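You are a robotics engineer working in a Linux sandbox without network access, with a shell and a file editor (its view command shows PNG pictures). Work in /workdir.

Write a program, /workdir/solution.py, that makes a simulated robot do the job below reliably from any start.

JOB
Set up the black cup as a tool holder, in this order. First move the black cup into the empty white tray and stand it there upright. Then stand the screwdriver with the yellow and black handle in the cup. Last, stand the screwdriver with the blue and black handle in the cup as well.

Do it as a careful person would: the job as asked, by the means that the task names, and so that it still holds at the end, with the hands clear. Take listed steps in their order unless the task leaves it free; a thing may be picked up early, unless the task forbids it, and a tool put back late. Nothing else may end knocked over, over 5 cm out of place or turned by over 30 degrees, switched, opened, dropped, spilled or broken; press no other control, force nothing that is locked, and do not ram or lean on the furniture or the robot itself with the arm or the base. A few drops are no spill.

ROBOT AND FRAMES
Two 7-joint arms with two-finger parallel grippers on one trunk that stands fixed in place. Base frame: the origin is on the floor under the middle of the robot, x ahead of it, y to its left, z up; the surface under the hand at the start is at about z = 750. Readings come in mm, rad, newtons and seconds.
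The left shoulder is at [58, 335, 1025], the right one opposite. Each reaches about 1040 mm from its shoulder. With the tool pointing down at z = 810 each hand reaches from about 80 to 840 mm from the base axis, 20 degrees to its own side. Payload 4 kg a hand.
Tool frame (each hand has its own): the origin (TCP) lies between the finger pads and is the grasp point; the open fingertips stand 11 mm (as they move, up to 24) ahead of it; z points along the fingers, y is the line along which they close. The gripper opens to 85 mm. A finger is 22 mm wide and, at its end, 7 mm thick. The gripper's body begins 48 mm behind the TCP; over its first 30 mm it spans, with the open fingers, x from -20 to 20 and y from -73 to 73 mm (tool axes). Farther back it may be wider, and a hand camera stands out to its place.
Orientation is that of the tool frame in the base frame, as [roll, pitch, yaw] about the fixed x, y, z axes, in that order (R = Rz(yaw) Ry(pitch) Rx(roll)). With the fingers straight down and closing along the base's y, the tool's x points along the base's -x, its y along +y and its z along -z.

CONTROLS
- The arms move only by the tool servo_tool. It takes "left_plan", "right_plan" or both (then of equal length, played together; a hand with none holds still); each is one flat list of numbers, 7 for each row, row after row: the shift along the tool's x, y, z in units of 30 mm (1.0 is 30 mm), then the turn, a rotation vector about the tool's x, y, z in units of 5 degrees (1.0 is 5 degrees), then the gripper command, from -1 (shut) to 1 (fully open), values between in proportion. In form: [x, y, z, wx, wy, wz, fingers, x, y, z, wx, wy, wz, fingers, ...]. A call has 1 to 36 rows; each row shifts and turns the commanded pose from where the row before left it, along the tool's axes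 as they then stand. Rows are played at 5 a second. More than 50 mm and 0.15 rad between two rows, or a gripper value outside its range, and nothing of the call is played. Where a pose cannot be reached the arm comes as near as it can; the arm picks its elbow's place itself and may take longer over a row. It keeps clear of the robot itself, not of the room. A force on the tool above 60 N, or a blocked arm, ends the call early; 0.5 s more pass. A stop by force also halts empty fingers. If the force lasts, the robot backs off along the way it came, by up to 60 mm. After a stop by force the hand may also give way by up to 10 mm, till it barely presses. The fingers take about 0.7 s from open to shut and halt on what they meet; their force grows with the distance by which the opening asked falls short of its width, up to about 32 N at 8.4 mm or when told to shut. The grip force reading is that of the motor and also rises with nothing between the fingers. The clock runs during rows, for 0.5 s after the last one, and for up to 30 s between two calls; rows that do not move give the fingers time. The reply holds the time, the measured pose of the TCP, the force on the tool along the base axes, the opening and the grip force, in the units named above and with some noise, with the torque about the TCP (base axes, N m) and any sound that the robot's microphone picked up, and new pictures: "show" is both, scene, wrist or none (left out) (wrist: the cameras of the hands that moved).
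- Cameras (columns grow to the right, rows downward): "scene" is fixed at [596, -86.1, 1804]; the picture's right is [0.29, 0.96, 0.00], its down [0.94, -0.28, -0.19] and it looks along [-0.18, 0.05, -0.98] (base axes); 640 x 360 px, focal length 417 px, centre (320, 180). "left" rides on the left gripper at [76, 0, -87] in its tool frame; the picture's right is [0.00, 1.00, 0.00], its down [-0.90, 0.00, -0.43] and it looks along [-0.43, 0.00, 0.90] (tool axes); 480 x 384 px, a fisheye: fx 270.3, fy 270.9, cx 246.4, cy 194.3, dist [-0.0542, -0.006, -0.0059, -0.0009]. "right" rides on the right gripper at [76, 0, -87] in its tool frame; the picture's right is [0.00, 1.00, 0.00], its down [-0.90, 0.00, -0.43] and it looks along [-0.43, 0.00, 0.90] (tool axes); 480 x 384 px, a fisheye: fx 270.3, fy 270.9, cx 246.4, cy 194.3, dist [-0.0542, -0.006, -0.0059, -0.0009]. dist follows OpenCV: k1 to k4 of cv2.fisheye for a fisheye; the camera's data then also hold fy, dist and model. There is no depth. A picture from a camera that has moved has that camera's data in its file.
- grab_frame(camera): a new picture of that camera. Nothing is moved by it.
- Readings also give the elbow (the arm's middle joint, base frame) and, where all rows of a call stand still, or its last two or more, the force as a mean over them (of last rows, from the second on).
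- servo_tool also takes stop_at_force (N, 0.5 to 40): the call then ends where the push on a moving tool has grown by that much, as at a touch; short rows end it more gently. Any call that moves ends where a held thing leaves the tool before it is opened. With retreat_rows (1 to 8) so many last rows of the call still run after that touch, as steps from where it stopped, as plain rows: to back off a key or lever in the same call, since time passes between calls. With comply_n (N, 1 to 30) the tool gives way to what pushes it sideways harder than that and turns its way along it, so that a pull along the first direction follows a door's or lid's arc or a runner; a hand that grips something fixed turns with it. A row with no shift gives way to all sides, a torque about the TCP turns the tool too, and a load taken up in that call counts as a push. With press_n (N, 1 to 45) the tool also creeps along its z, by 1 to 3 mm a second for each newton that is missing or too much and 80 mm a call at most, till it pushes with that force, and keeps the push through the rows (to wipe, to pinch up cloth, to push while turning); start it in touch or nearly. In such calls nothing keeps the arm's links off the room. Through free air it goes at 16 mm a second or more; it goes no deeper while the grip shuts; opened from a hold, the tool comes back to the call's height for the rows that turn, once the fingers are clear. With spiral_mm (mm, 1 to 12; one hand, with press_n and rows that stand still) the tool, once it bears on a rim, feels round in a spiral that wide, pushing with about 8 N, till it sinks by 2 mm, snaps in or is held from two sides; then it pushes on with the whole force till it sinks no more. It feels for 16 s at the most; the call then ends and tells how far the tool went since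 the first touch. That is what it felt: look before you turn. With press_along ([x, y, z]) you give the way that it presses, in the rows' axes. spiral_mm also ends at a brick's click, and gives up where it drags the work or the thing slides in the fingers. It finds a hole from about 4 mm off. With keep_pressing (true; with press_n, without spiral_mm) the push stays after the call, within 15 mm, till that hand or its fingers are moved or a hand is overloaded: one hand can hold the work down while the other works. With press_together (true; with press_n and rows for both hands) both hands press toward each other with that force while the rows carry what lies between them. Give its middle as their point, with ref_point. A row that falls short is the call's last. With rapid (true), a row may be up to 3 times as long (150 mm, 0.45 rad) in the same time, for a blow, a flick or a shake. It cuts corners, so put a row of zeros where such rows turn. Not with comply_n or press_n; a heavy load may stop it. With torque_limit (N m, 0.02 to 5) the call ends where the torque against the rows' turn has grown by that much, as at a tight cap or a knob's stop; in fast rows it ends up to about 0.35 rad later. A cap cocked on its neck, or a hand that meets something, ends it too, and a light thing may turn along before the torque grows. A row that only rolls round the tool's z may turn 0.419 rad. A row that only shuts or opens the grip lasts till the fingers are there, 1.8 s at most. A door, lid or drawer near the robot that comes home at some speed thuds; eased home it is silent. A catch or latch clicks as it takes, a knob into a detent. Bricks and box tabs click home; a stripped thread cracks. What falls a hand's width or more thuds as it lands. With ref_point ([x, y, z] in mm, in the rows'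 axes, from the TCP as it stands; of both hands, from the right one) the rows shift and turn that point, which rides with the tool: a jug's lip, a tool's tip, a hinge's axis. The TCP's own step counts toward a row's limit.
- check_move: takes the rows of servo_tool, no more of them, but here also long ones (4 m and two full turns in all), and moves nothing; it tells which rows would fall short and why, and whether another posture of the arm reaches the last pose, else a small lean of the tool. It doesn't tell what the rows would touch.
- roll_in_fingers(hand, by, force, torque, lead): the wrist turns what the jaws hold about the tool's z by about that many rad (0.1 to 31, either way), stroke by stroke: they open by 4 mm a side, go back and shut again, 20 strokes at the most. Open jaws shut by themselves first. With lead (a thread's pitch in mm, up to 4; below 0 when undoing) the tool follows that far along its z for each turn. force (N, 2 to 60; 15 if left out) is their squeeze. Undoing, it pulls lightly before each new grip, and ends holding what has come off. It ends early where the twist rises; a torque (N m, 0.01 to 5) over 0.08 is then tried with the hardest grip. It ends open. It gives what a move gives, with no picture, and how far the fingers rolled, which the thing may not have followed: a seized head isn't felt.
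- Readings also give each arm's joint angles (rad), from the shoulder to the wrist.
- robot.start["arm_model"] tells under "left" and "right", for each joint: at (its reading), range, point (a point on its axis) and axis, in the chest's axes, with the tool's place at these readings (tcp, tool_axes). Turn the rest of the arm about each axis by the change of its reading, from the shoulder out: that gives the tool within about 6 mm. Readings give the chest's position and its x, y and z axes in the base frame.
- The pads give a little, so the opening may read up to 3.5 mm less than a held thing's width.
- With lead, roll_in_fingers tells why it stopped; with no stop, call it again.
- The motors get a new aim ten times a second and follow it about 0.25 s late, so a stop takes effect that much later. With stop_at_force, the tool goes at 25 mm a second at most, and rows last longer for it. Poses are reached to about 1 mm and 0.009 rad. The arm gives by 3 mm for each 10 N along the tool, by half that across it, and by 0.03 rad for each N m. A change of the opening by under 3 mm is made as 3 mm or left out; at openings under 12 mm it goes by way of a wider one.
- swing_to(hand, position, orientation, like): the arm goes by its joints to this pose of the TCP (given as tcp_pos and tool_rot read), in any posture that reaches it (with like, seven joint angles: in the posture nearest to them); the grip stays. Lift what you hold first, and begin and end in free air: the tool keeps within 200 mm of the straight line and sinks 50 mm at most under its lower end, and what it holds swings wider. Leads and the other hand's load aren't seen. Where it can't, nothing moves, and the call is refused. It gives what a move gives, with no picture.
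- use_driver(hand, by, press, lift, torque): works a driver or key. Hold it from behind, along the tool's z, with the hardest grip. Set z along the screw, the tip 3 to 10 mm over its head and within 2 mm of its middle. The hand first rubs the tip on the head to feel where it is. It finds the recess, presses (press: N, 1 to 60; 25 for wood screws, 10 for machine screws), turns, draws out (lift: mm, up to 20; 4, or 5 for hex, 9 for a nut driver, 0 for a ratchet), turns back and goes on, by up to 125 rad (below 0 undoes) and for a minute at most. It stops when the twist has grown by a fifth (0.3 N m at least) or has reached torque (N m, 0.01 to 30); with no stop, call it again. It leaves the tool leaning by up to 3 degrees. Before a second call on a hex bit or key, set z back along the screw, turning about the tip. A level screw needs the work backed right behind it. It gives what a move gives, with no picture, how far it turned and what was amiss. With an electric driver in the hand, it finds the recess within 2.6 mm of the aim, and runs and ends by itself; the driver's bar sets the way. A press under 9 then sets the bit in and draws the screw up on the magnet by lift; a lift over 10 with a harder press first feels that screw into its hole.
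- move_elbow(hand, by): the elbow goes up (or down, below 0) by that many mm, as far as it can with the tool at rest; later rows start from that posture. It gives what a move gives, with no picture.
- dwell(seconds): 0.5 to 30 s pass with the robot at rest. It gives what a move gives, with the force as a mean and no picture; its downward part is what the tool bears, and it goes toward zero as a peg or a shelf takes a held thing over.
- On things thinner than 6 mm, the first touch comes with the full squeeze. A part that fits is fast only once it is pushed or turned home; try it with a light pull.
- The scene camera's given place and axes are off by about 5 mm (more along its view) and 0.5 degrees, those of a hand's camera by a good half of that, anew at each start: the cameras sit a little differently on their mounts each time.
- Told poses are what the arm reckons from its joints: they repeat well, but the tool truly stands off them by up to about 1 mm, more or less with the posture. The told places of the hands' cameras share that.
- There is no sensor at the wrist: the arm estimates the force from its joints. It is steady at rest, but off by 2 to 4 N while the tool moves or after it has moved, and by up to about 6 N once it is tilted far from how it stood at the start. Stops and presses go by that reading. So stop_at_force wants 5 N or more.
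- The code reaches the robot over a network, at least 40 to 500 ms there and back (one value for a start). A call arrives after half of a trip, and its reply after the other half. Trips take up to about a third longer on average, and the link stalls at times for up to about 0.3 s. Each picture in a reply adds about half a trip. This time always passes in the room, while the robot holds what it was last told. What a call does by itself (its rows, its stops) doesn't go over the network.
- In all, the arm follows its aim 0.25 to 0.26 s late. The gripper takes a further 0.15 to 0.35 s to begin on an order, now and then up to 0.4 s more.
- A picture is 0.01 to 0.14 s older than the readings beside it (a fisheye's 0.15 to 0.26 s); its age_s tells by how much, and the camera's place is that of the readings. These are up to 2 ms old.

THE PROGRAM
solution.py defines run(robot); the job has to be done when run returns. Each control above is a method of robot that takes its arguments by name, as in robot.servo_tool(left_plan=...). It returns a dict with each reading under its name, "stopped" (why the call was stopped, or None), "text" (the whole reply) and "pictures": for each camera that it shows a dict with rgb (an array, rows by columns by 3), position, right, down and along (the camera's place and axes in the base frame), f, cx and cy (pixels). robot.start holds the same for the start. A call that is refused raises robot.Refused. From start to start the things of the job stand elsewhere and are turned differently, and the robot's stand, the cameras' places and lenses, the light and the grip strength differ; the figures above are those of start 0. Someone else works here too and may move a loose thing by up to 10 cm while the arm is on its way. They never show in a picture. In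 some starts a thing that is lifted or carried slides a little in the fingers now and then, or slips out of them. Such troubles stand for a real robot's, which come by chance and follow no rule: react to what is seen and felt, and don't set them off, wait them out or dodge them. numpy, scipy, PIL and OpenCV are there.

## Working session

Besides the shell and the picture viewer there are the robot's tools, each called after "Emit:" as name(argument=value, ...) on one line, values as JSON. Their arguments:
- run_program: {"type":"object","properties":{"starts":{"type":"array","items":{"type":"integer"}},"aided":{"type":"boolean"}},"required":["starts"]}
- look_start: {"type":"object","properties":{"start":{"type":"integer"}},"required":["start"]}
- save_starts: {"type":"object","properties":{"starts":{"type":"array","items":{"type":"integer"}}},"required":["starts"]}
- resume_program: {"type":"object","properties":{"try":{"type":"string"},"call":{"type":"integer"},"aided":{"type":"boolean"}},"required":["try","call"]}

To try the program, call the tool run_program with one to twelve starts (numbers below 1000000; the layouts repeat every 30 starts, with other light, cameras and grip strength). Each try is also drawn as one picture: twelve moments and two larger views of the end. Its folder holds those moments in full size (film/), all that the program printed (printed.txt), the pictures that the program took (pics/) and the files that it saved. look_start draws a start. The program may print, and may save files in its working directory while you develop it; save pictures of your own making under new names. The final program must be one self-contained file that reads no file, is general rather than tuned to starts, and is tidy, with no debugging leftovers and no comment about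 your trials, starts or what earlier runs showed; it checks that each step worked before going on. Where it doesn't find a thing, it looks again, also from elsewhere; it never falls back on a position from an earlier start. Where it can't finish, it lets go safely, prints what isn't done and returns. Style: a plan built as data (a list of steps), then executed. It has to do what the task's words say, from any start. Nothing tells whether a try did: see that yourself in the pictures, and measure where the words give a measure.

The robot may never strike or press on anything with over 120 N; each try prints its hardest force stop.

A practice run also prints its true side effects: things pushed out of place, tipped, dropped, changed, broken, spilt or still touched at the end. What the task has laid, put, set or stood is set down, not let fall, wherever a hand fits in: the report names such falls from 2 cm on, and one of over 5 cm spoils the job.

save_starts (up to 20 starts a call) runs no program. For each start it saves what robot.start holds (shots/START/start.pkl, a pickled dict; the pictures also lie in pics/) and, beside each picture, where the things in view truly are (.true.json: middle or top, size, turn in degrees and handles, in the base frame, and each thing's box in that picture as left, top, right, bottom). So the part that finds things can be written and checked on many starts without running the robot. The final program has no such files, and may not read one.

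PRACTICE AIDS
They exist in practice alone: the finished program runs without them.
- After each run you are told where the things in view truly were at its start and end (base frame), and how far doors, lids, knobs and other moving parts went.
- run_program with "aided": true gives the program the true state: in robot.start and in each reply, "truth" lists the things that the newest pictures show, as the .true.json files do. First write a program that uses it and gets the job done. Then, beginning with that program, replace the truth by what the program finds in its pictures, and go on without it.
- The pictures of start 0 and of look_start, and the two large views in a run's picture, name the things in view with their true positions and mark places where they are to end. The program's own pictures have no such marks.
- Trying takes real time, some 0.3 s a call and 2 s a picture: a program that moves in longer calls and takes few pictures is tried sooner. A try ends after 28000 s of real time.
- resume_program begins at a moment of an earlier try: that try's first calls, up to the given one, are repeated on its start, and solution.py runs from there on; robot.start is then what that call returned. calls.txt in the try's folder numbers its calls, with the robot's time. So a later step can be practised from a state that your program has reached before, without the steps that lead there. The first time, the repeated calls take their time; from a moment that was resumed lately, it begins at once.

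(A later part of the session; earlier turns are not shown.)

```bash
cd /workdir && cat src/35_find.py src/40_bench.py
```

```text
# ---------------------------------------------------------------- finding things
# A "votes" function tells, for each trial placing of a shape, how well each of its edges shows in a
# view: from -1 to 1, NaN where it is hidden.  `blur` is how far off, in mm, a trial may still be.

FULL_COLOUR = {"yellow": 0.3, "blue": 0.2}


def lattice(*ranges):
    return np.stack(np.meshgrid(*ranges, indexing="ij"), -1).reshape(-1, len(ranges)).astype(float)


def on_plane(trials, z):
    return np.column_stack([trials[:, :2], np.full(len(trials), z)])


def agreement(votes, least=0.5):
    """The mean vote; hidden edges count as 0 once less than `least` of them is seen."""
    seen = np.isfinite(votes)
    return np.where(seen, votes, 0).sum(-1) / np.maximum(seen.sum(-1), least * votes.shape[-1])


def climb(score, start, spread, rounds=5):
    """The parameters near `start` with the highest score."""
    best, rng = np.array(start, float), np.random.default_rng(0)
    for narrowing in 0.6 ** np.arange(rounds):
        steps = narrowing * np.multiply(spread, rng.normal(size=(25 * len(best), len(best))))
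        trials = best + np.vstack([0 * best, steps])
        best = trials[score(trials).argmax()]
    return best


def leads(views, votes, trials, blur, count=2):
    """The most promising trials: a few from each view, with their first two parameters apart."""
    found = []
    for view in views:
        values = np.concatenate([agreement(votes(view, trials[first:first + 3000], blur), 0.7)
                                 for first in range(0, len(trials), 3000)])
        for _ in range(count):
            best = trials[values.argmax()]
            if values.max() > 0.25 and all(level_distance(best, other) > 15 for other in found):
                found.append(best)
            values[level_distance(trials, best) < 40] = -1
    return found


def fit(view, votes, start, spread):
    """The parameters near `start` that fit one view best, how well they do and how much of the shape shows."""
    for blur, narrowing in ((7.0, 1.0), (3.0, 0.5), (0.0, 0.2)):
        start = climb(lambda trials: agreement(votes(view, trials, blur)), start, narrowing * np.array(spread), 3)
    last = votes(view, start[None], 2.0)
    return start, agreement(last)[0], np.isfinite(last).mean()


def locate(views, votes, starts, spread, enough):
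    """The parameters, near one of `starts`, on which the views agree best, and how well; None if none shows the shape."""
    best, best_value = None, 0.0
    for start in starts:
        found, values, shown = map(np.array, zip(*(fit(view, votes, start, spread) for view in views)))
        if values.max() >= enough:
            doubt = np.array([view.doubt(np.r_[start[:2], BENCH_Z]) for view in views])
            mean = np.average(found, 0, (values >= enough) * (values * shown / doubt ** 2) ** 2)
            value = (values * shown)[level_distance(found, mean) < 12 + 1.5 * doubt].sum() / (shown.sum() + 0.2)
            if value > best_value:
                best, best_value = mean, value
    return best, best_value


def edge_votes(view, name, points, outward, blur, full):
    """Whether the map is higher, by `full`, just inside the points than just outside them."""
    sight = unit(points - view.eye)
    outward = unit(outward - sight * (outward * sight).sum(-1, keepdims=True))
    reach = np.hypot(blur, 1.5 * view.pixel_size(points[:, :1]))[..., None] * outward
    return np.clip((view.at(name, points - reach) - view.at(name, points + reach)) / full, -1, 1)


def box_outline(half, count):
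    """Points round a level rectangle at the origin, and the outward direction at each."""
    along = np.linspace(-0.85, 0.85, count)[:, None]
    outward = heading(np.arange(4) * np.pi / 2)
    points = [out * half[k % 2] + np.cross(UP, out) * half[1 - k % 2] * along for k, out in enumerate(outward)]
    return np.vstack(points), np.repeat(outward, count, 0)


def tray_votes(view, trials, blur):
    """Trials are (x, y, yaw): a white rectangle."""
    outline, outward = box_outline(TRAY_HALF, 4 if blur > 10 else 10)
    spin = np.swapaxes(turn(UP, trials[:, 2]), 1, 2)
    points, outward = on_plane(trials, BENCH_Z + TRAY_HEIGHT)[:, None] + outline @ spin, outward @ spin
    white = np.clip((view.at("bright", points - 15 * outward) - view.grey - 0.3) / 0.3, 0, 1)
    return white * edge_votes(view, "bright", points, outward, blur, 0.35)


def cup_votes(view, feet, blur):
    """Trials are the middles of the foot: the mouth is black, and the outer wall darker than the bench."""
    x, y, z = (view.eye - feet).T[..., None]
    taper = (CUP_RIM - CUP_FOOT) / CUP_HEIGHT
    facing, flank = np.arctan2(y, x), np.arccos(np.minimum(1, (CUP_FOOT + taper * z) / np.hypot(x, y)))
    round_rim = np.linspace(-np.pi, np.pi, 16 if blur > 7 else 36, endpoint=False)
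    outward = heading(facing + round_rim)
    rim = feet[:, None] + (CUP_RIM - 1.5) * outward + CUP_HEIGHT * UP
    black = np.clip((view.grey - view.at("bright", rim - (5 + blur) * outward)) / 0.35, 0, 1)
    full = np.where(np.abs(round_rim) < flank, 0.25, 0.45)
    mouth = black * edge_votes(view, "bright", rim, -outward, np.hypot(blur, 3.5), full)
    aside, down = np.array([(-1, 0.3), (-1, 0.6), (-1, 0.9), (-0.6, 1), (-0.2, 1), (0.2, 1), (0.6, 1), (1, 0.9), (1, 0.6), (1, 0.3)]).T
    height = CUP_HEIGHT * (1 - down * np.minimum(1, flank / 0.3))
    outward = heading(facing + aside * flank)
    wall = feet[:, None] + (CUP_FOOT + taper * height)[..., None] * outward + height[..., None] * UP
    return np.hstack([mouth, edge_votes(view, "bright", wall, -outward, np.hypot(blur, 2.5), 0.3)])


def find_tray(views, near=None):
    spots = (np.arange(220, 800, 14), np.arange(-360, 360, 14)) if near is None else around(near, 14)
    starts = leads(views, tray_votes, lattice(*spots, np.radians(np.arange(0, 180, 12))), 15.0, 1)
    found, _ = locate(views, tray_votes, starts, (10, 10, 0.08), 0.75)
    return None if found is None else Tray(np.r_[found[:2], BENCH_Z], found[2])


def find_cup(views, z, near=None):
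    def votes(view, trials, blur):
        return cup_votes(view, on_plane(trials, z), blur)

    spots = (np.arange(250, 1120, 9), np.arange(-420, 420, 9)) if near is None else around(near, 7)
    found, _ = locate(views, votes, leads(views, votes, lattice(*spots), 8.0), (10, 10), 0.6 if near is None else 0.5)
    return None if found is None else np.r_[found, z]


def around(point, step):
    offsets = np.arange(-126, 127, step)
    return point[0] + offsets, point[1] + offsets


def find_fixture(views, half, z, side):
    """The middle of the blue fixture of this half size that stands square to the robot on that side."""
    points = grid_points(z)
    blue = agreement(np.dstack([np.clip(view.at("blue", points) / 0.12 - 0.4, 0, 1) for view in views]), 0.01)

    def within(margin):
        size = tuple(int(cells) | 1 for cells in 2 * (np.array(half[::-1]) + margin) / GRID_STEP)
        return cv2.boxFilter(blue, -1, size, normalize=False, borderType=cv2.BORDER_CONSTANT)

    frame = 2 * within(0) - within(-14) - 0.5 * within(14)
    frame[(side * points[..., 1] < 50) | (side * points[..., 1] > 450)] = 0
    cell = np.unravel_index(frame.argmax(), frame.shape)
    return points[cell][:2] if frame[cell] > 450 else None


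def band_votes(view, rods, colour, blur, border, end):
    """Trials are stacked Rods: the outline of a coloured band that reaches from the black grip to an end of the handle."""
    butt, axis, way = rods.butt[:, None], rods.axis[:, None], np.sign(end - border)
    middle = butt + (border + 7 * way) * axis
    sight, reach = unit(middle - view.eye), np.hypot(np.clip(blur, 1.5, 7.0), 1.5 * view.pixel_size(middle))
    across = unit(np.cross(axis, sight))
    facing, onward = np.cross(axis, across), way * np.cross(sight, across)

    def surface(station, sideways):
        """Points of the side that faces the camera; `sideways` is from -1 to 1 across the silhouette."""
        station, sideways = (part[..., None] for part in np.broadcast_arrays(station + 0 * reach, sideways))
        return butt + station * axis + np.interp(station, *PROFILE) * (sideways * across + np.sqrt(1 - sideways ** 2) * facing)

    sides, stations = np.array([-1, 1, -1, 1]), border + way * np.array([5, 5, 9, 9])
    inside = [surface(stations, sides * np.maximum(1 - reach / HANDLE_RADIUS, 0.3))]
    outside = [surface(stations, sides) + (sides * reach)[..., None] * across]

    along = way * reach / np.maximum(np.abs((onward * axis).sum(-1)), 0.3)
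    inside.append(surface(border + np.clip(along, -7, 7), [-0.5, 0, 0.5]))
    outside.append(surface(border - along, [-0.5, 0, 0.5]))

    ways, stations = unit(onward + np.array([[-0.6], [0.6]]) * across), np.linspace(border, end, 10)
    slant = (ways * axis).sum(-1, keepdims=True)
    station = stations[(stations * slant + np.interp(stations, *PROFILE) * np.sqrt(1 - slant ** 2)).argmax(-1)][..., None]
    outline = butt + station * axis + np.interp(station, *PROFILE) * unit(ways - slant * axis)
    inside.append(outline - np.minimum(reach, 5)[..., None] * ways)
    outside.append(outline + reach[..., None] * ways)

    inside, outside = (np.maximum(view.at(colour, np.hstack(points)), 0) for points in (inside, outside))
    return np.clip((inside - outside) / FULL_COLOUR[colour], -1, 1)


def handle_votes(view, rods, colour, blur):
    return np.hstack([band_votes(view, rods, colour, blur, *band) for band in ((CAP_END, 0), (COLLAR_START, HANDLE_END))])


def rod_votes(view, rods, colour, blur):
    """Trials are stacked Rods: the handle's bands stand out in colour, and the shaft in brightness."""
    if blur > 5:
        return handle_votes(view, rods, colour, blur)
    shaft = rods.butt[:, None] + np.linspace(120, DRIVER_LENGTH[colour] - 22, 5)[:, None] * rods.axis[:, None]
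    reach = 5 + np.hypot(blur, 1.5 * view.pixel_size(shaft))[..., None]
    across = reach * unit(np.cross(rods.axis[:, None], shaft - view.eye))
    left, middle, right = (view.at("bright", shaft + side * across) for side in (-1, 0, 1))
    line = np.clip((np.abs(2 * middle - left - right) - np.abs(left - right)) / 0.6, 0, 1)
    return np.hstack([handle_votes(view, rods, colour, blur), line])


def lying_rods(trials):
    """Trials are (x, y, yaw) of the middle of the handle."""
    axis = unit(heading(trials[:, 2]) - LYING_SLOPE * UP)
    return Rod(on_plane(trials, BENCH_Z + HANDLE_RADIUS - 1) - HANDLE_END / 2 * axis, axis)


def single(rods):
    return Rod(rods.butt[0], rods.axis[0])


def find_lying(views, colour, allowed, sure):
    """A screwdriver flat on the bench, among the places that `allowed` lets through; None if it is less than `sure`."""
    def votes(view, trials, blur):
        rods = lying_rods(trials)
        handle = rods.butt[:, None] + np.array([[10.0], [50.0], [90.0]]) * rods.axis[:, None]
        return rod_votes(view, rods, colour, blur) * allowed(handle).all(1)[:, None]

    points = grid_points(BENCH_Z + 20)
    starts = []
    for view in views:
        tint = np.clip(np.nan_to_num(view.at(colour, points)) / FULL_COLOUR[colour], 0, 1.5)
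        blob = cv2.GaussianBlur(tint, (0, 0), 1.5) - cv2.GaussianBlur(tint, (0, 0), 5)
        cells = (blob == ndimage.maximum_filter(blob, 5)) & (blob > 0.15) & allowed(points)
        if cells.any():
            spots = lattice(np.arange(cells.sum()), np.radians(np.arange(0, 360, 6)), [-43, 40])
            middles = points[cells][spots[:, 0].astype(int)] - spots[:, 2:] * heading(spots[:, 1])
            starts += leads([view], votes, np.column_stack([middles[:, :2], spots[:, 1]]), 6.0)
    starts += [start + [0, 0, np.pi] for start in starts]
    found, value = locate(views, votes, starts, (7, 7, 0.1), 0.55)
    return None if value < sure else single(lying_rods(found[None]))


def resting_radius(lean):
    """How far from the cup's axis a handle's axis passes the rim that it leans on."""
    return CUP_RIM - CUP_WALL - WAIST_RADIUS / np.cos(lean)


def leaning_rods(trials, cup, colour):
    """Trials are (x, y) of where the handle rests on the cup's rim, the lean, and its turn from straight out."""
    at_rim, lean = on_plane(trials, cup[2] + CUP_HEIGHT), np.clip(trials[:, 2:3], 0.05, 0.73)
    toward = heading(np.arctan2(trials[:, 1] - cup[1], trials[:, 0] - cup[0]) + trials[:, 3])
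    axis = -np.sin(lean) * toward - np.cos(lean) * UP
    return Rod(at_rim - (DRIVER_LENGTH[colour] - (CUP_HEIGHT - CUP_FLOOR) / np.cos(lean)) * axis, axis)


def find_standing(views, colour, cup):
    """A screwdriver that stands on its tip in the cup, as told by the views from above it; None if there is none."""
    def votes(view, trials, blur):
        off_rim = np.abs(level_distance(trials[:, :2], cup[:2]) - resting_radius(trials[:, 2]))
        return handle_votes(view, leaning_rods(trials, cup, colour), colour, blur) - (off_rim[:, None] / 30) ** 2

    views = [view for view in views if view.doubt(cup) < 8]
    angle, off_rim, skew = lattice(np.radians(np.arange(0, 360, 5)), [-6, 0, 6], np.arange(-4, 5) / 4).T
    starts = []
    for lean in np.radians([10, 18, 28, 39]):
        at_rim = cup + (resting_radius(lean) + off_rim[:, None]) * heading(angle)
        starts += leads(views, votes, np.column_stack([at_rim[:, :2], np.full_like(skew, lean), skew]), 4.0, 1)
    found, _ = locate(views, votes, starts, (3, 3, 0.08, 0.2), 0.65)
    return None if found is None else single(leaning_rods(found[None], cup, colour))


def find_slide(view, pose, colour, held):
    """How far a screwdriver has slid along itself from `held`, in the tool frame; None if it doesn't show like that."""
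    def votes(view, trials, blur):
        slide, off_axis, off_side, pivot = np.clip(trials, [-60, -6, -5, -0.15], [60, 6, 5, 0.15]).T[..., None]
        across, lever = np.cross(held.axis, [0, 1, 0]), np.dot(held.butt, held.axis)
        butt = held.butt + slide * held.axis + (off_axis + lever * pivot) * across + off_side * [0, 1, 0]
        rods = Rod(to_base(pose, butt), unit(held.axis + pivot * across) @ pose.R.T)
        return rod_votes(view, rods, colour, np.hypot(blur, 2.0))

    trials = lattice(np.arange(-54, 43, 4), [-4, 0, 4], [-3, 0, 3], [-0.1, 0, 0.1])
    found, value, _ = fit(view, votes, trials[agreement(votes(view, trials, 4.0), 0.7).argmax()], (4, 3, 2, 0.06))
    return found[0] if value > 0.45 else None
# ---------------------------------------------------------------- what stands on the bench

FAR = 3000.0
TESTER_HALF, BOARDS_HALF = (60.0, 148.0), (90.0, 112.0)
TESTER_FROM_FRONT = 365.0

# Boxes (least x, most x, least y, most y, top) measured from the middle of the tester and of the board tray.
AROUND_TESTER = {
    "tester": (-62, 62, -150, 150, 800),
    "its hood": (-58, 58, -70, 144, 870),
    "the hood's handle": (-40, -20, -15, 90, 898),
    "control box": (-64, 50, 675, FAR, 825),
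    "conveyor": (25, FAR, 655, FAR, 1010),
    "machine": (60, FAR, -FAR, -110, 990),
    "its hose": (20, FAR, -FAR, -165, 960),
    "cabinet": (-15, FAR, -FAR, -300, FAR),
    "its door": (-130, FAR, -FAR, -400, FAR),
}
AROUND_BOARDS = {"board tray": (-91, 91, -113, 113, 775), "boards": (-80, 80, -100, 100, 812)}


class Bench:
    """Where the things were last seen, and how far any ball keeps from them."""

    def __init__(self):
        self.cup = None
        self.tray = None
        self.rods = {}
        self.tester = None
        self.boxes = np.array([[480.0, FAR, -FAR, FAR, 1010.0]])

    def set_fixtures(self, tester, boards):
        self.tester = tester
        self.boxes = np.array([np.add(box, [x, x, y, y, 0]) for (x, y), boxes in
                               ((tester, AROUND_TESTER), (boards, AROUND_BOARDS)) for box in boxes.values()])

    def to_fixtures(self, points):
        x, y, z = np.moveaxis(points[..., None], -2, 0)
        x0, x1, y0, y1, top = self.boxes.T
        return box_distance(np.maximum(x0 - x, x - x1), np.maximum(y0 - y, y - y1), z - top).min(-1)

    def to_cup(self, points):
        height = points[..., 2] - self.cup[2]
        wall = np.interp(height, [0, 90, CUP_HEIGHT], [CUP_FOOT, CUP_RIM - 2, CUP_RIM]) - CUP_WALL / 2
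        return np.hypot(level_distance(points, self.cup) - wall, np.maximum(height - CUP_HEIGHT, 0)) - CUP_WALL / 2

    def beyond_tray(self, points):
        """How far the points lie beyond the tray's ends and beyond its sides; below 0 within them."""
        return np.moveaxis(np.abs((points - self.tray.centre) @ turn(UP, self.tray.yaw))[..., :2] - TRAY_HALF, -1, 0)

    def to_tray(self, points):
        wall = np.abs(box_distance(*self.beyond_tray(points)) + 2)
        return box_distance(wall - 2, points[..., 2] - BENCH_Z - TRAY_HEIGHT)

    def clearance(self, points, radii, without=()):
        """The least gap between the balls (last axis) and all that is not named in `without`."""
        gaps = {"top": points[..., 2] - BENCH_Z, "fixtures": self.to_fixtures(points)}
        gaps.update({colour: to_rod(points, rod, colour) for colour, rod in self.rods.items()})
        if self.cup is not None:
            gaps["cup"] = self.to_cup(points)
        if self.tray is not None:
            gaps["tray"] = self.to_tray(points)
        return (np.min([gap for name, gap in gaps.items() if name not in without], 0) - radii).min(-1)

    def rod_balls(self):
        return np.vstack([np.zeros((0, 4))] + [rod_balls(rod, colour) for colour, rod in self.rods.items()])

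    def from_front(self, points):
        return points[..., 0] - self.tester[0] + TESTER_FROM_FRONT

    def from_fixtures(self, points):
        """How far the places of the bench's top under these points are from the fixtures."""
        return self.to_fixtures(points * [1, 1, 0] + (BENCH_Z + 5) * UP)

    def is_open(self, points):
        """Whether a handle may lie at these places: free of fixtures, and on the bench or jutting over its edge."""
        return (self.from_fixtures(points) > 3) & (self.from_front(points) > -80) & (self.from_front(points) < 780)

    def cup_is_in_tray(self):
        return self.cup is not None and self.tray is not None and self.beyond_tray(self.cup).max() < -CUP_FOOT

    def stands_in_cup(self, colour):
        return colour in self.rods and self.rods[colour].axis[2] < -0.7


def box_distance(*beyond):
    """The distance to a box from how far a point is beyond each pair of its faces; below 0 inside."""
    beyond = np.array(beyond)
    return np.linalg.norm(np.maximum(beyond, 0), axis=0) + np.minimum(beyond.max(0), 0)


def to_rod(points, rod, colour):
    station = np.clip((points - rod.butt) @ rod.axis, 10, DRIVER_LENGTH[colour])
    return np.linalg.norm(points - rod.butt - station[..., None] * rod.axis, axis=-1) - np.interp(station, *PROFILE)
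```

```bash
cd /workdir && cat src/50_arm.py src/60_plan.py
```

```text
# ---------------------------------------------------------------- moving an arm

ROOM = 35.0
MAST_RADIUS = 25.0
WHOLE_HAND = np.array([(0, 0, -25, 72), (35, 0, -125, 80), (0, 0, -210, 45), (0, 0, -270, 50)], float)

# What a hand holds: its balls in the tool frame, and the tool's pose were it resting on the bench at the origin.
Load = namedtuple("Load", "name balls resting")


class Arm:
    """One arm with its gripper: its readings and its checked motions."""

    def __init__(self, robot, readings, name, bench):
        self.robot, self.readings, self.name, self.bench = robot, readings, name, bench
        self.side = HANDS[name]
        self.chain = Chain(robot.start["arm_model"][name], np.array(robot.start["chest position"]))
        self.other = None
        self.asked_gap = FULL_GAP
        self.load = None
        self.is_down = False
        rest = aimed([230.0, 480.0 * self.side, 1230.0], [570.0, 60.0 * self.side, BENCH_Z])
        self.rest = self.chain.postures(stacked([rest]), self.q)[0][0]

    @property
    def pose(self):
        return Pose(np.array(self.readings[f"{self.name}_tcp_pos"], float),
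                    Rotation.from_euler("xyz", self.readings[f"{self.name}_tool_rot"]).as_matrix())

    @property
    def q(self):
        return np.array(self.readings[f"{self.name}_joint angles"], float)

    @property
    def gap(self):
        return self.readings[f"{self.name}_finger_gap"]

    def rows(self, poses):
        rows, last = [], self.pose
        for pose in poses:
            rows.append([*(last.R.T @ (pose.p - last.p) / 30), *(np.degrees(turn_between(last.R, pose.R)) / 5),
                         2 * self.asked_gap / FULL_GAP - 1])
            last = pose
        return rows

    def play(self, rows, **options):
        """Play the rows; tell why they were stopped, if they were."""
        for first in range(0, len(rows), 36):
            plan = [float(value) for row in rows[first:first + 36] for value in row]
            self.readings.update(self.robot.servo_tool(**{f"{self.name}_plan": plan}, **options))
            if self.readings["stopped"]:
                return self.readings["stopped"]
        return None

    def glide(self, *goals, step=25.0):
        """Go along straight lines through free air."""
        stopped = self.play(self.rows(between(self.pose, goals, step, 0.1)))
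        if stopped or np.linalg.norm(self.pose.p - goals[-1].p) > 8:
            raise Trouble(f"the {self.name} hand did not arrive ({stopped or 'out of reach'})")

    def feel(self, *goals, step=5.0, force=8.0):
        """Go slowly through the goals; tell whether something was touched on the way."""
        self.is_down = True
        stopped = self.play(self.rows(between(self.pose, goals, step, 0.03)), stop_at_force=force)
        if self.load and not self.holds():
            raise Trouble(f"the {self.name} hand lost what it held")
        if not stopped and np.linalg.norm(self.pose.p - goals[-1].p) > 5:
            raise Trouble(f"the {self.name} hand did not arrive (out of reach)")
        return bool(stopped)

    def back_off(self):
        """Draw the hand back, if it is down among the things."""
        if self.is_down:
            self.is_down = False
            self.glide(backed_off(self.pose, 110), step=15.0)

    def holds(self):
        return self.gap > 1.5

    def grip(self, gap):
        self.asked_gap = gap
        self.play(self.rows([self.pose] * 3))

    def balls(self, for_camera):
        """Balls round the arm as it stands; for its own camera only those round the fingers."""
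        hand = hand_balls(self.gap)
        if for_camera == self.name:
            return carried_balls(self.pose, hand[hand[:, 2] > -80])
        points, radii = self.chain.balls(self.q[None], hand)
        return np.column_stack([points[0], radii])

    def clearance(self, q, tool_balls, without=()):
        """The least gap to the bench's things, the other arm and the mast at each of the postures."""
        points, radii = self.chain.balls(q, tool_balls)
        theirs, their_radii = self.other.chain.balls(self.other.q[None], WHOLE_HAND)
        apart = np.minimum((np.linalg.norm(points[:, :, None] - theirs[0], axis=-1) - their_radii).min(2),
                           level_distance(points, 0) - MAST_RADIUS)
        return np.minimum(self.bench.clearance(points, radii, without), (apart - radii).min(1) - 40)

    def route(self, goal):
        """Postures that lead to the goal by straight, clear moves of the joints; None if there is no such way."""
        balls, without = hand_balls(max(self.gap, 30.0)), ()
        if self.load:
            balls, without = np.vstack([balls, self.load.balls]), (self.load.name,)
        stops = np.vstack([self.q, goal, self.detours(goal)])
        room = np.minimum(self.clearance(stops, balls, without), ROOM + 4) - 4
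        parts = np.linspace(0, 1, 17)
        lengths = np.linalg.norm(stops[:, None] - stops, axis=-1) + 0.3 + (ROOM - room) / 20
        lengths += self.carrying_toll(stops) if self.load else 0
        lengths[2:][room[2:] < ROOM / 2] = np.inf

        def is_clear(a, b):
            gaps = self.clearance(stops[a] + parts[:, None] * (stops[b] - stops[a]), balls, without)
            return (gaps >= np.minimum(ROOM, np.minimum(room[a] + 60 * parts, room[b] + 60 * parts[::-1]))).all()

        for _ in range(400):
            _, before = csgraph.dijkstra(lengths, indices=0, return_predecessors=True)
            if before[1] < 0:
                break
            way = [1]
            while way[0] != 0:
                way.insert(0, before[way[0]])
            blocked = [leg for leg in zip(way, way[1:]) if not is_clear(*leg)]
            if not blocked:
                return stops[way[1:]]
            lengths[tuple(zip(*blocked))] = np.inf
        return None

    def carrying_toll(self, stops):
        """A toll on the tool's way between any two postures: highest over fixtures and beyond the bench's edge."""
        q = np.linspace(stops[:, None], stops[None], 6)
        way = self.chain.forward(q.reshape(-1, 7))[0].p.reshape(*q.shape[:-1], 3)
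        middles = (way[1:] + way[:-1]) / 2
        exposed = np.minimum(self.bench.from_fixtures(middles), self.bench.from_front(middles)) < 45
        return (np.linalg.norm(np.diff(way, axis=0), axis=-1) * (1 + 4 * exposed)).sum(0) / 300

    def detours(self, goal):
        """Postures off the straight way to the goal: some with the tool on a straight line, most with it higher."""
        rng = np.random.default_rng(0)
        parts = np.clip(rng.uniform(-0.2, 1.2, (120, 1)), 0, 1)
        straight = self.q + parts * (goal - self.q)
        pose, (first, last) = self.chain.forward(straight)[0], self.chain.forward(np.array([self.q, goal]))[0].p
        places = pose.p + rng.normal([-30, 0, 100], 60, pose.p.shape)
        places[::3] = (first + parts * (last - first) + rng.normal([0, 0, 30], 35, pose.p.shape))[::3]
        vias, good = self.chain.solve(Pose(places, turn(rng.normal(size=places.shape), 0.12) @ pose.R), straight)
        return vias[good]

    def first_in_reach(self, choices):
        """The first of these choices to whose posture there is a clear way; None if there is none."""
        return next((choice for choice in choices[:8] if self.route(choice.q) is not None), None)

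    def swing(self, goal):
        """Go to a posture, in pieces short enough that the way is the one that was checked."""
        way = self.route(goal)
        if way is None:
            raise Trouble(f"the {self.name} arm has no clear way")
        self.is_down = False
        for end in way:
            start = self.q
            count = int(np.ceil(np.abs((end - start) * [1, 1, 1, 1, 0.7, 0.7, 0.4]).max() / 0.9))
            for part in np.arange(1, count + 1) / count:
                self.swing_straight(start + part * (end - start))
                if self.load and not self.holds():
                    raise Trouble(f"the {self.name} hand lost what it held")

    def swing_straight(self, q):
        """Go to a posture near by; if the joints won't, take the tool along the same way by rows."""
        if np.abs(q - self.q).max() < 0.02:
            return
        way = [Pose(*parts) for parts in zip(*self.chain.forward(np.linspace(self.q, q, 7)[1:])[0])]
        try:
            self.readings.update(self.robot.swing_to(
                hand=self.name, position=way[-1].p.tolist(), like=q.tolist(),
                orientation=Rotation.from_matrix(way[-1].R).as_euler("xyz").tolist()))
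        except self.robot.Refused:
            self.glide(*way)
        if self.readings["stopped"]:
            raise Trouble(f"the {self.name} arm was stopped ({self.readings['stopped']})")

    def park(self):
        self.swing(self.rest)
        if self.asked_gap < FULL_GAP:
            self.grip(FULL_GAP)


# ---------------------------------------------------------------- choosing grasps and ways

CUP_GAP, LET_GO_GAP = 44.0, 50.0
HOVER = 75.0
CARRY_HEIGHT = 60.0
LOOKOUT_HEIGHT = 425.0
OVER_RIM = CUP_HEIGHT + 25.0
ENTRY_LEAN, LEAN = np.radians([3, 10])

# A grasp of a lying screwdriver at a station along it: the tool tilts toward the tip and rolls to the side;
# `way` is 1 with the camera toward the tip; `gap` is the opening on the way down.
Grasp = namedtuple("Grasp", "station gap tilt way roll")
Choice = namedtuple("Choice", "cost arm q pose kind")
Standing = namedtuple("Standing", "above inside aside on_floor leaning")


def screwdriver_grasps():
    """All grasps with their costs.  Those of the shaft only serve to fetch a screwdriver out of a tight place."""
    rolls = {0: 0.0, -12: 0.6, 12: 0.6, -24: 1.5, 24: 1.5}
    handle = product({42: 0.0, 58: 0.6}.items(), {56: 0.0, 44: 1.0}.items(),
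                     {(45, 1): 0.0, (38, 1): 0.1, (30, 1): 0.3, (20, 1): 0.6, (10, 1): 0.9, (0, 1): 1.2, (-12, 1): 1.8,
                      (28, -1): 0.7, (15, -1): 0.9, (0, -1): 1.2, (-12, -1): 1.8}.items(), rolls.items())
    shaft = product({122: 1.0, 150: 1.5, 180: 2.5}.items(), [(26, 0.0)],
                    [((tilt, way), abs(tilt) / 40) for tilt in (-30, -15, 0, 15, 30) for way in (-1, 1)],
                    {**rolls, -36: 2.0, 36: 2.0}.items())
    grasps = {}
    for parts in [*handle, *shaft]:
        (station, gap, (tilt, way), roll), costs = zip(*parts)
        grasps[Grasp(station, gap, np.radians(tilt), way, np.radians(roll))] = sum(costs)
    return grasps


def lifted(pose, by=HOVER):
    """The pose raised, with no move across the fingers."""
    across = pose.R[:, 1]
    return shifted(pose, by * unit(UP - across[2] * across))


def backed_off(pose, by=HOVER):
    """The pose drawn back and up, with no move across the fingers."""
    return shifted(pose, by * unit(lifted(pose, 1.0).p - pose.p - pose.R[:, 2]))


def options(arm, kinds, hovers, poses, costs, balls, without, least_gap):
    """The poses that the arm can go straight to from their hovers, with the hover's posture; the best first."""
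    room = arm.bench.clearance(to_base(stacked(poses), balls[:, :3]), balls[:, 3], without)
    worth = [i for i in np.argsort(costs + crowding(room)) if room[i] > least_gap]
    if not worth:
        return []
    q, good = arm.chain.postures(stacked([hovers[i] for i in worth]), arm.q)
    end, reached, strain = arm.chain.follow(q, [stacked([poses[i] for i in worth])])
    gap = np.minimum(arm.clearance(end, balls, without), arm.clearance((q + end) / 2, balls, without))
    cost = np.asarray(costs)[worth] + strain + 0.08 * np.abs(q - arm.q).max(1) + crowding(gap)
    return best_first(Choice(cost[k], arm, q[k], poses[i], kinds[i])
                      for k, i in enumerate(worth) if good[k] and reached[k] and gap[k] > least_gap)


def crowding(gap):
    return 4 * np.exp(-np.maximum(gap, -20) / 8)


def best_first(choices):
    return sorted(choices, key=lambda choice: choice.cost)


def choose_lookout(arms, spot):
    """The best posture from which a hand's camera looks down on this spot of the bench; None if there is none."""
    kinds = list(product(np.radians(np.arange(0, 360, 45)), (20.0, 100.0, 200.0)))
    poses = [aimed(spot + [-back, 0, LOOKOUT_HEIGHT], spot + 40 * UP, roll) for roll, back in kinds]
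    found = [options(arm, kinds, poses, poses, [back / 80 for _, back in kinds], hand_balls(FULL_GAP), (), 40) for arm in arms]
    return min(sum(found, []), key=lambda choice: choice.cost, default=None)


def rim_grasp(cup, angle, tilt, way):
    """A pinch of the cup's wall, the tool leaning by `tilt` along the rim with its camera on top."""
    out, along = heading(angle), way * heading(angle + np.pi / 2)
    depth = min(6.0, 15 * np.cos(tilt) - 13.5 * np.sin(tilt) - 3)
    p = cup + (CUP_RIM - 2.5) * out - 11 * np.sin(tilt) * along + (CUP_HEIGHT - depth) * UP
    return Pose(p, axes(np.sin(tilt) * along - np.cos(tilt) * UP, along))


def cup_way(bench, start):
    """Corners for the cup's foot from `start` to over the tray: low, and round the fixtures if it can be."""
    vias = on_plane(np.vstack([(start + bench.tray.centre)[:2] / 2,
                               lattice(np.arange(400, 950, 40), np.arange(-280, 300, 40))]), 0.0)
    parts = np.linspace(0, 1, 14)[:, None]
    ways = []
    for height, toll in ((CARRY_HEIGHT, 0.0), (100.0, 100.0), (175.0, 300.0)):
        first, last = np.r_[start[:2], BENCH_Z + height], np.r_[bench.tray.centre[:2], BENCH_Z + height]
        vias[:, 2] = BENCH_Z + height
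        path = np.concatenate([first + parts * (vias[:, None] - first), last + parts * (vias[:, None] - last)], 1)
        x0, x1, y0, y1, _ = bench.boxes[bench.boxes[:, 4] > BENCH_Z + height - 25].T
        x, y = path[..., :1], path[..., 1:2]
        gap = box_distance(np.maximum(x0 - x, x - x1), np.maximum(y0 - y, y - y1)).min(-1) - CUP_RIM
        wanted = np.minimum(25, np.minimum(gap[:, :1], gap[:, 14:15]))
        legs = level_distance(vias, first), level_distance(vias, last)
        cost = toll + legs[0] + legs[1] + 0.1 * np.abs(legs[0] - legs[1]) + 20 * np.maximum(wanted - gap, 0).sum(1)
        ways.append((cost.min(), [first, vias[cost.argmin()].copy(), last]))
    return min(ways, key=lambda way: way[0])[1]


def cup_carry(arm, q, grasp, foot):
    """The poses that take the cup, held by `grasp` and with this foot, over the tray with least strain; or None."""
    first, via, last = cup_way(arm.bench, foot)
    low = np.r_[last[:2], BENCH_Z + TRAY_FLOOR]
    stops = [(first, 0), ((first + via) / 2, 0.25), (via, 0.5), ((via + last) / 2, 0.75), (last, 1), (low, 1)]
    yaws = np.radians(np.arange(-120, 121, 15))
    paths = [[Pose(to + turn(UP, part * yaw) @ (grasp.p - foot), turn(UP, part * yaw) @ grasp.R) for to, part in stops]
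             for yaw in yaws]
    q, good, cost = np.tile(q, (len(yaws), 1)), True, 0.3 * yaws ** 2
    for leg in zip(*paths):
        q, reached, strain = arm.chain.follow(q, [stacked(leg)])
        gap = arm.clearance(q, hand_balls(CUP_GAP), ("cup",))
        good, cost = good & reached & (gap > 0), cost + (strain + crowding(gap)) / 3
    return paths[np.where(good, cost, np.inf).argmin()][:-1] if good.any() else None


def choose_cup_grasp(arms, cup, tried):
    """The best pinch of the cup's rim from which the tray can be reached."""
    kinds = list(product(np.radians(np.arange(0, 360, 15)), np.radians([0, 15, 25, 35, 42, 48, 53, 58, 63]), (-1, 1)))
    poses = [rim_grasp(cup, *kind) for kind in kinds]
    hovers = [backed_off(pose) for pose in poses]
    costs = [2.5 * kind[1] ** 2 + 0.5 * tried.count(kind) for kind in kinds]
    found = [options(arm, kinds, hovers, poses, costs, hand_balls(CUP_GAP), ("cup",), 2) for arm in arms]
    for choice in best_first(sum(found, []))[:40]:
        q = choice.arm.chain.follow(choice.q[None], [stacked([choice.pose])])[0][0]
        if cup_carry(choice.arm, q, choice.pose, cup):
            return choice
    raise Trouble("no hand can take the cup to the tray")


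def grasp_pose(rod, grasp):
    """The tool's pose for this grasp: as deep as the bench lets the fingertips go."""
    down = turn(rod.axis, grasp.roll) @ axes(rod.axis, -UP)[:, 0]
    R = axes(np.sin(grasp.tilt) * rod.axis + np.cos(grasp.tilt) * down, grasp.way * rod.axis)
    middle = rod.butt + grasp.station * rod.axis
    tips_below = np.abs(R[2]) @ [11, grasp.gap / 2 + 3, FINGERTIP]
    reach = max((BENCH_Z + 3 + tips_below - middle[2]) / -R[2, 2], 8.0)
    return Pose(middle - reach * R[:, 2], R)


def in_tool(pose, rod):
    return Rod(pose.R.T @ (rod.butt - pose.p), pose.R.T @ rod.axis)


def standing_way(cup, colour, held, angle, roll):
    """The tool's poses that stand the held screwdriver in the cup.

    It goes in at the middle and ends leaning toward `angle`, its handle just short of the rim.
    With no `roll` the hand is on its upper side.
    """
    toward = heading(angle)
    aside = resting_radius(LEAN) - 2 - (CUP_HEIGHT - CUP_FLOOR) * np.tan(LEAN)

    def tip_at(out, up, lean=ENTRY_LEAN):
        axis = -np.sin(lean) * toward - np.cos(lean) * UP
        R = axes(axis, turn(axis, roll) @ toward) @ axes(held.axis, UP).T
        return Pose(cup + out * toward + (CUP_FLOOR + up) * UP - DRIVER_LENGTH[colour] * axis - R @ held.butt, R)

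    return Standing(tip_at(0, OVER_RIM), tip_at(0, 85), tip_at(aside, 45), tip_at(aside, 0), tip_at(aside, 0, LEAN))


def standings(arm, colour, held):
    """Ways to stand the held screwdriver in the cup, clear of one that is there already; the best first."""
    bench = arm.bench
    kinds = list(product(np.radians(np.arange(0, 360, 15)), np.radians([0, -30, 30, -60, 60, -90, 90])))
    stages = Standing(*zip(*(standing_way(bench.cup, colour, held, *kind) for kind in kinds)))
    balls = np.vstack([rod_balls(held, colour)[:-2], hand_balls(LET_GO_GAP)])
    beside = np.min([bench.clearance(to_base(stacked(poses), balls[:, :3]), balls[:, 3], ("top", "tray", "cup", colour))
                     for poses in stages], 0)
    costs = np.array([0.5 * roll ** 2 for _, roll in kinds]) + crowding(beside)
    return options(arm, kinds, stages.above, stages.leaning, costs, hand_balls(LET_GO_GAP), (colour,), 3)


def choose_grasp(arms, rod, colour, tried):
    """The best grasp of a lying screwdriver; much rather one from which it can be stood in the cup."""
    grasps = {grasp: cost + tried.count(grasp) for grasp, cost in screwdriver_grasps().items()}
    poses = {grasp: grasp_pose(rod, grasp) for grasp in grasps}
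    found = []
    for arm, gap in product(arms, {grasp.gap for grasp in grasps}):
        kinds = [grasp for grasp in grasps if grasp.gap == gap and in_tool(poses[grasp], rod._replace(
            butt=rod.butt + grasp.station * rod.axis)).butt[2] < FINGERTIP - 2.5]
        found += options(arm, kinds, [lifted(poses[kind]) for kind in kinds], [poses[kind] for kind in kinds],
                         [grasps[kind] for kind in kinds], hand_balls(gap), ("top", colour), -2)
    if not found:
        raise Trouble(f"no hand can get at the {colour} screwdriver")
    whole = [choice._replace(cost=choice.cost + 6) for choice in found]
    for choice in [choice for choice in best_first(found) if choice.kind.station < HANDLE_END][:12]:
        if choice.cost + 0.5 < best_first(whole)[0].cost:
            ends = standings(choice.arm, colour, in_tool(choice.pose, rod))
            whole += [choice._replace(cost=choice.cost + end.cost) for end in ends[:1]]
    return best_first(whole)[0]


def resting_places(arm):
    """Free places on the bench for what the arm holds, turned so that it is easy to take again; the best first."""
    bench, load = arm.bench, arm.load
    spots = lattice(bench.tester[0] + np.arange(-270, 200, 40), arm.side * np.arange(-100, 500, 40),
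                    np.radians(np.arange(-180, 180, 30)))
    spin = turn(UP, spots[:, 2])
    poses = Pose(on_plane(spots, 0.0) + spin @ load.resting.p, spin @ load.resting.R)
    points = to_base(poses, load.balls[:, :3])
    gap = bench.clearance(points, load.balls[:, 3], ("top", load.name))
    on_bench = (bench.from_front(points) > 45).all(1)
    if bench.tray is not None:
        on_bench &= (bench.beyond_tray(points).max(0) > 0).all(1)
    costs = (crowding(gap - 20) + 1 - np.cos(spots[:, 2] + arm.side * np.radians(80))
             + level_distance(spots, [bench.tester[0] - 190, 300 * arm.side, 0]) / 300)
    best = [i for i in np.argsort(costs) if on_bench[i] and gap[i] > 15][:150]
    poses = [Pose(poses.p[i], poses.R[i]) for i in best]
    return options(arm, best, [lifted(pose) for pose in poses], poses, costs[best],
                   hand_balls(LET_GO_GAP), ("top", load.name), 10) if best else []
```

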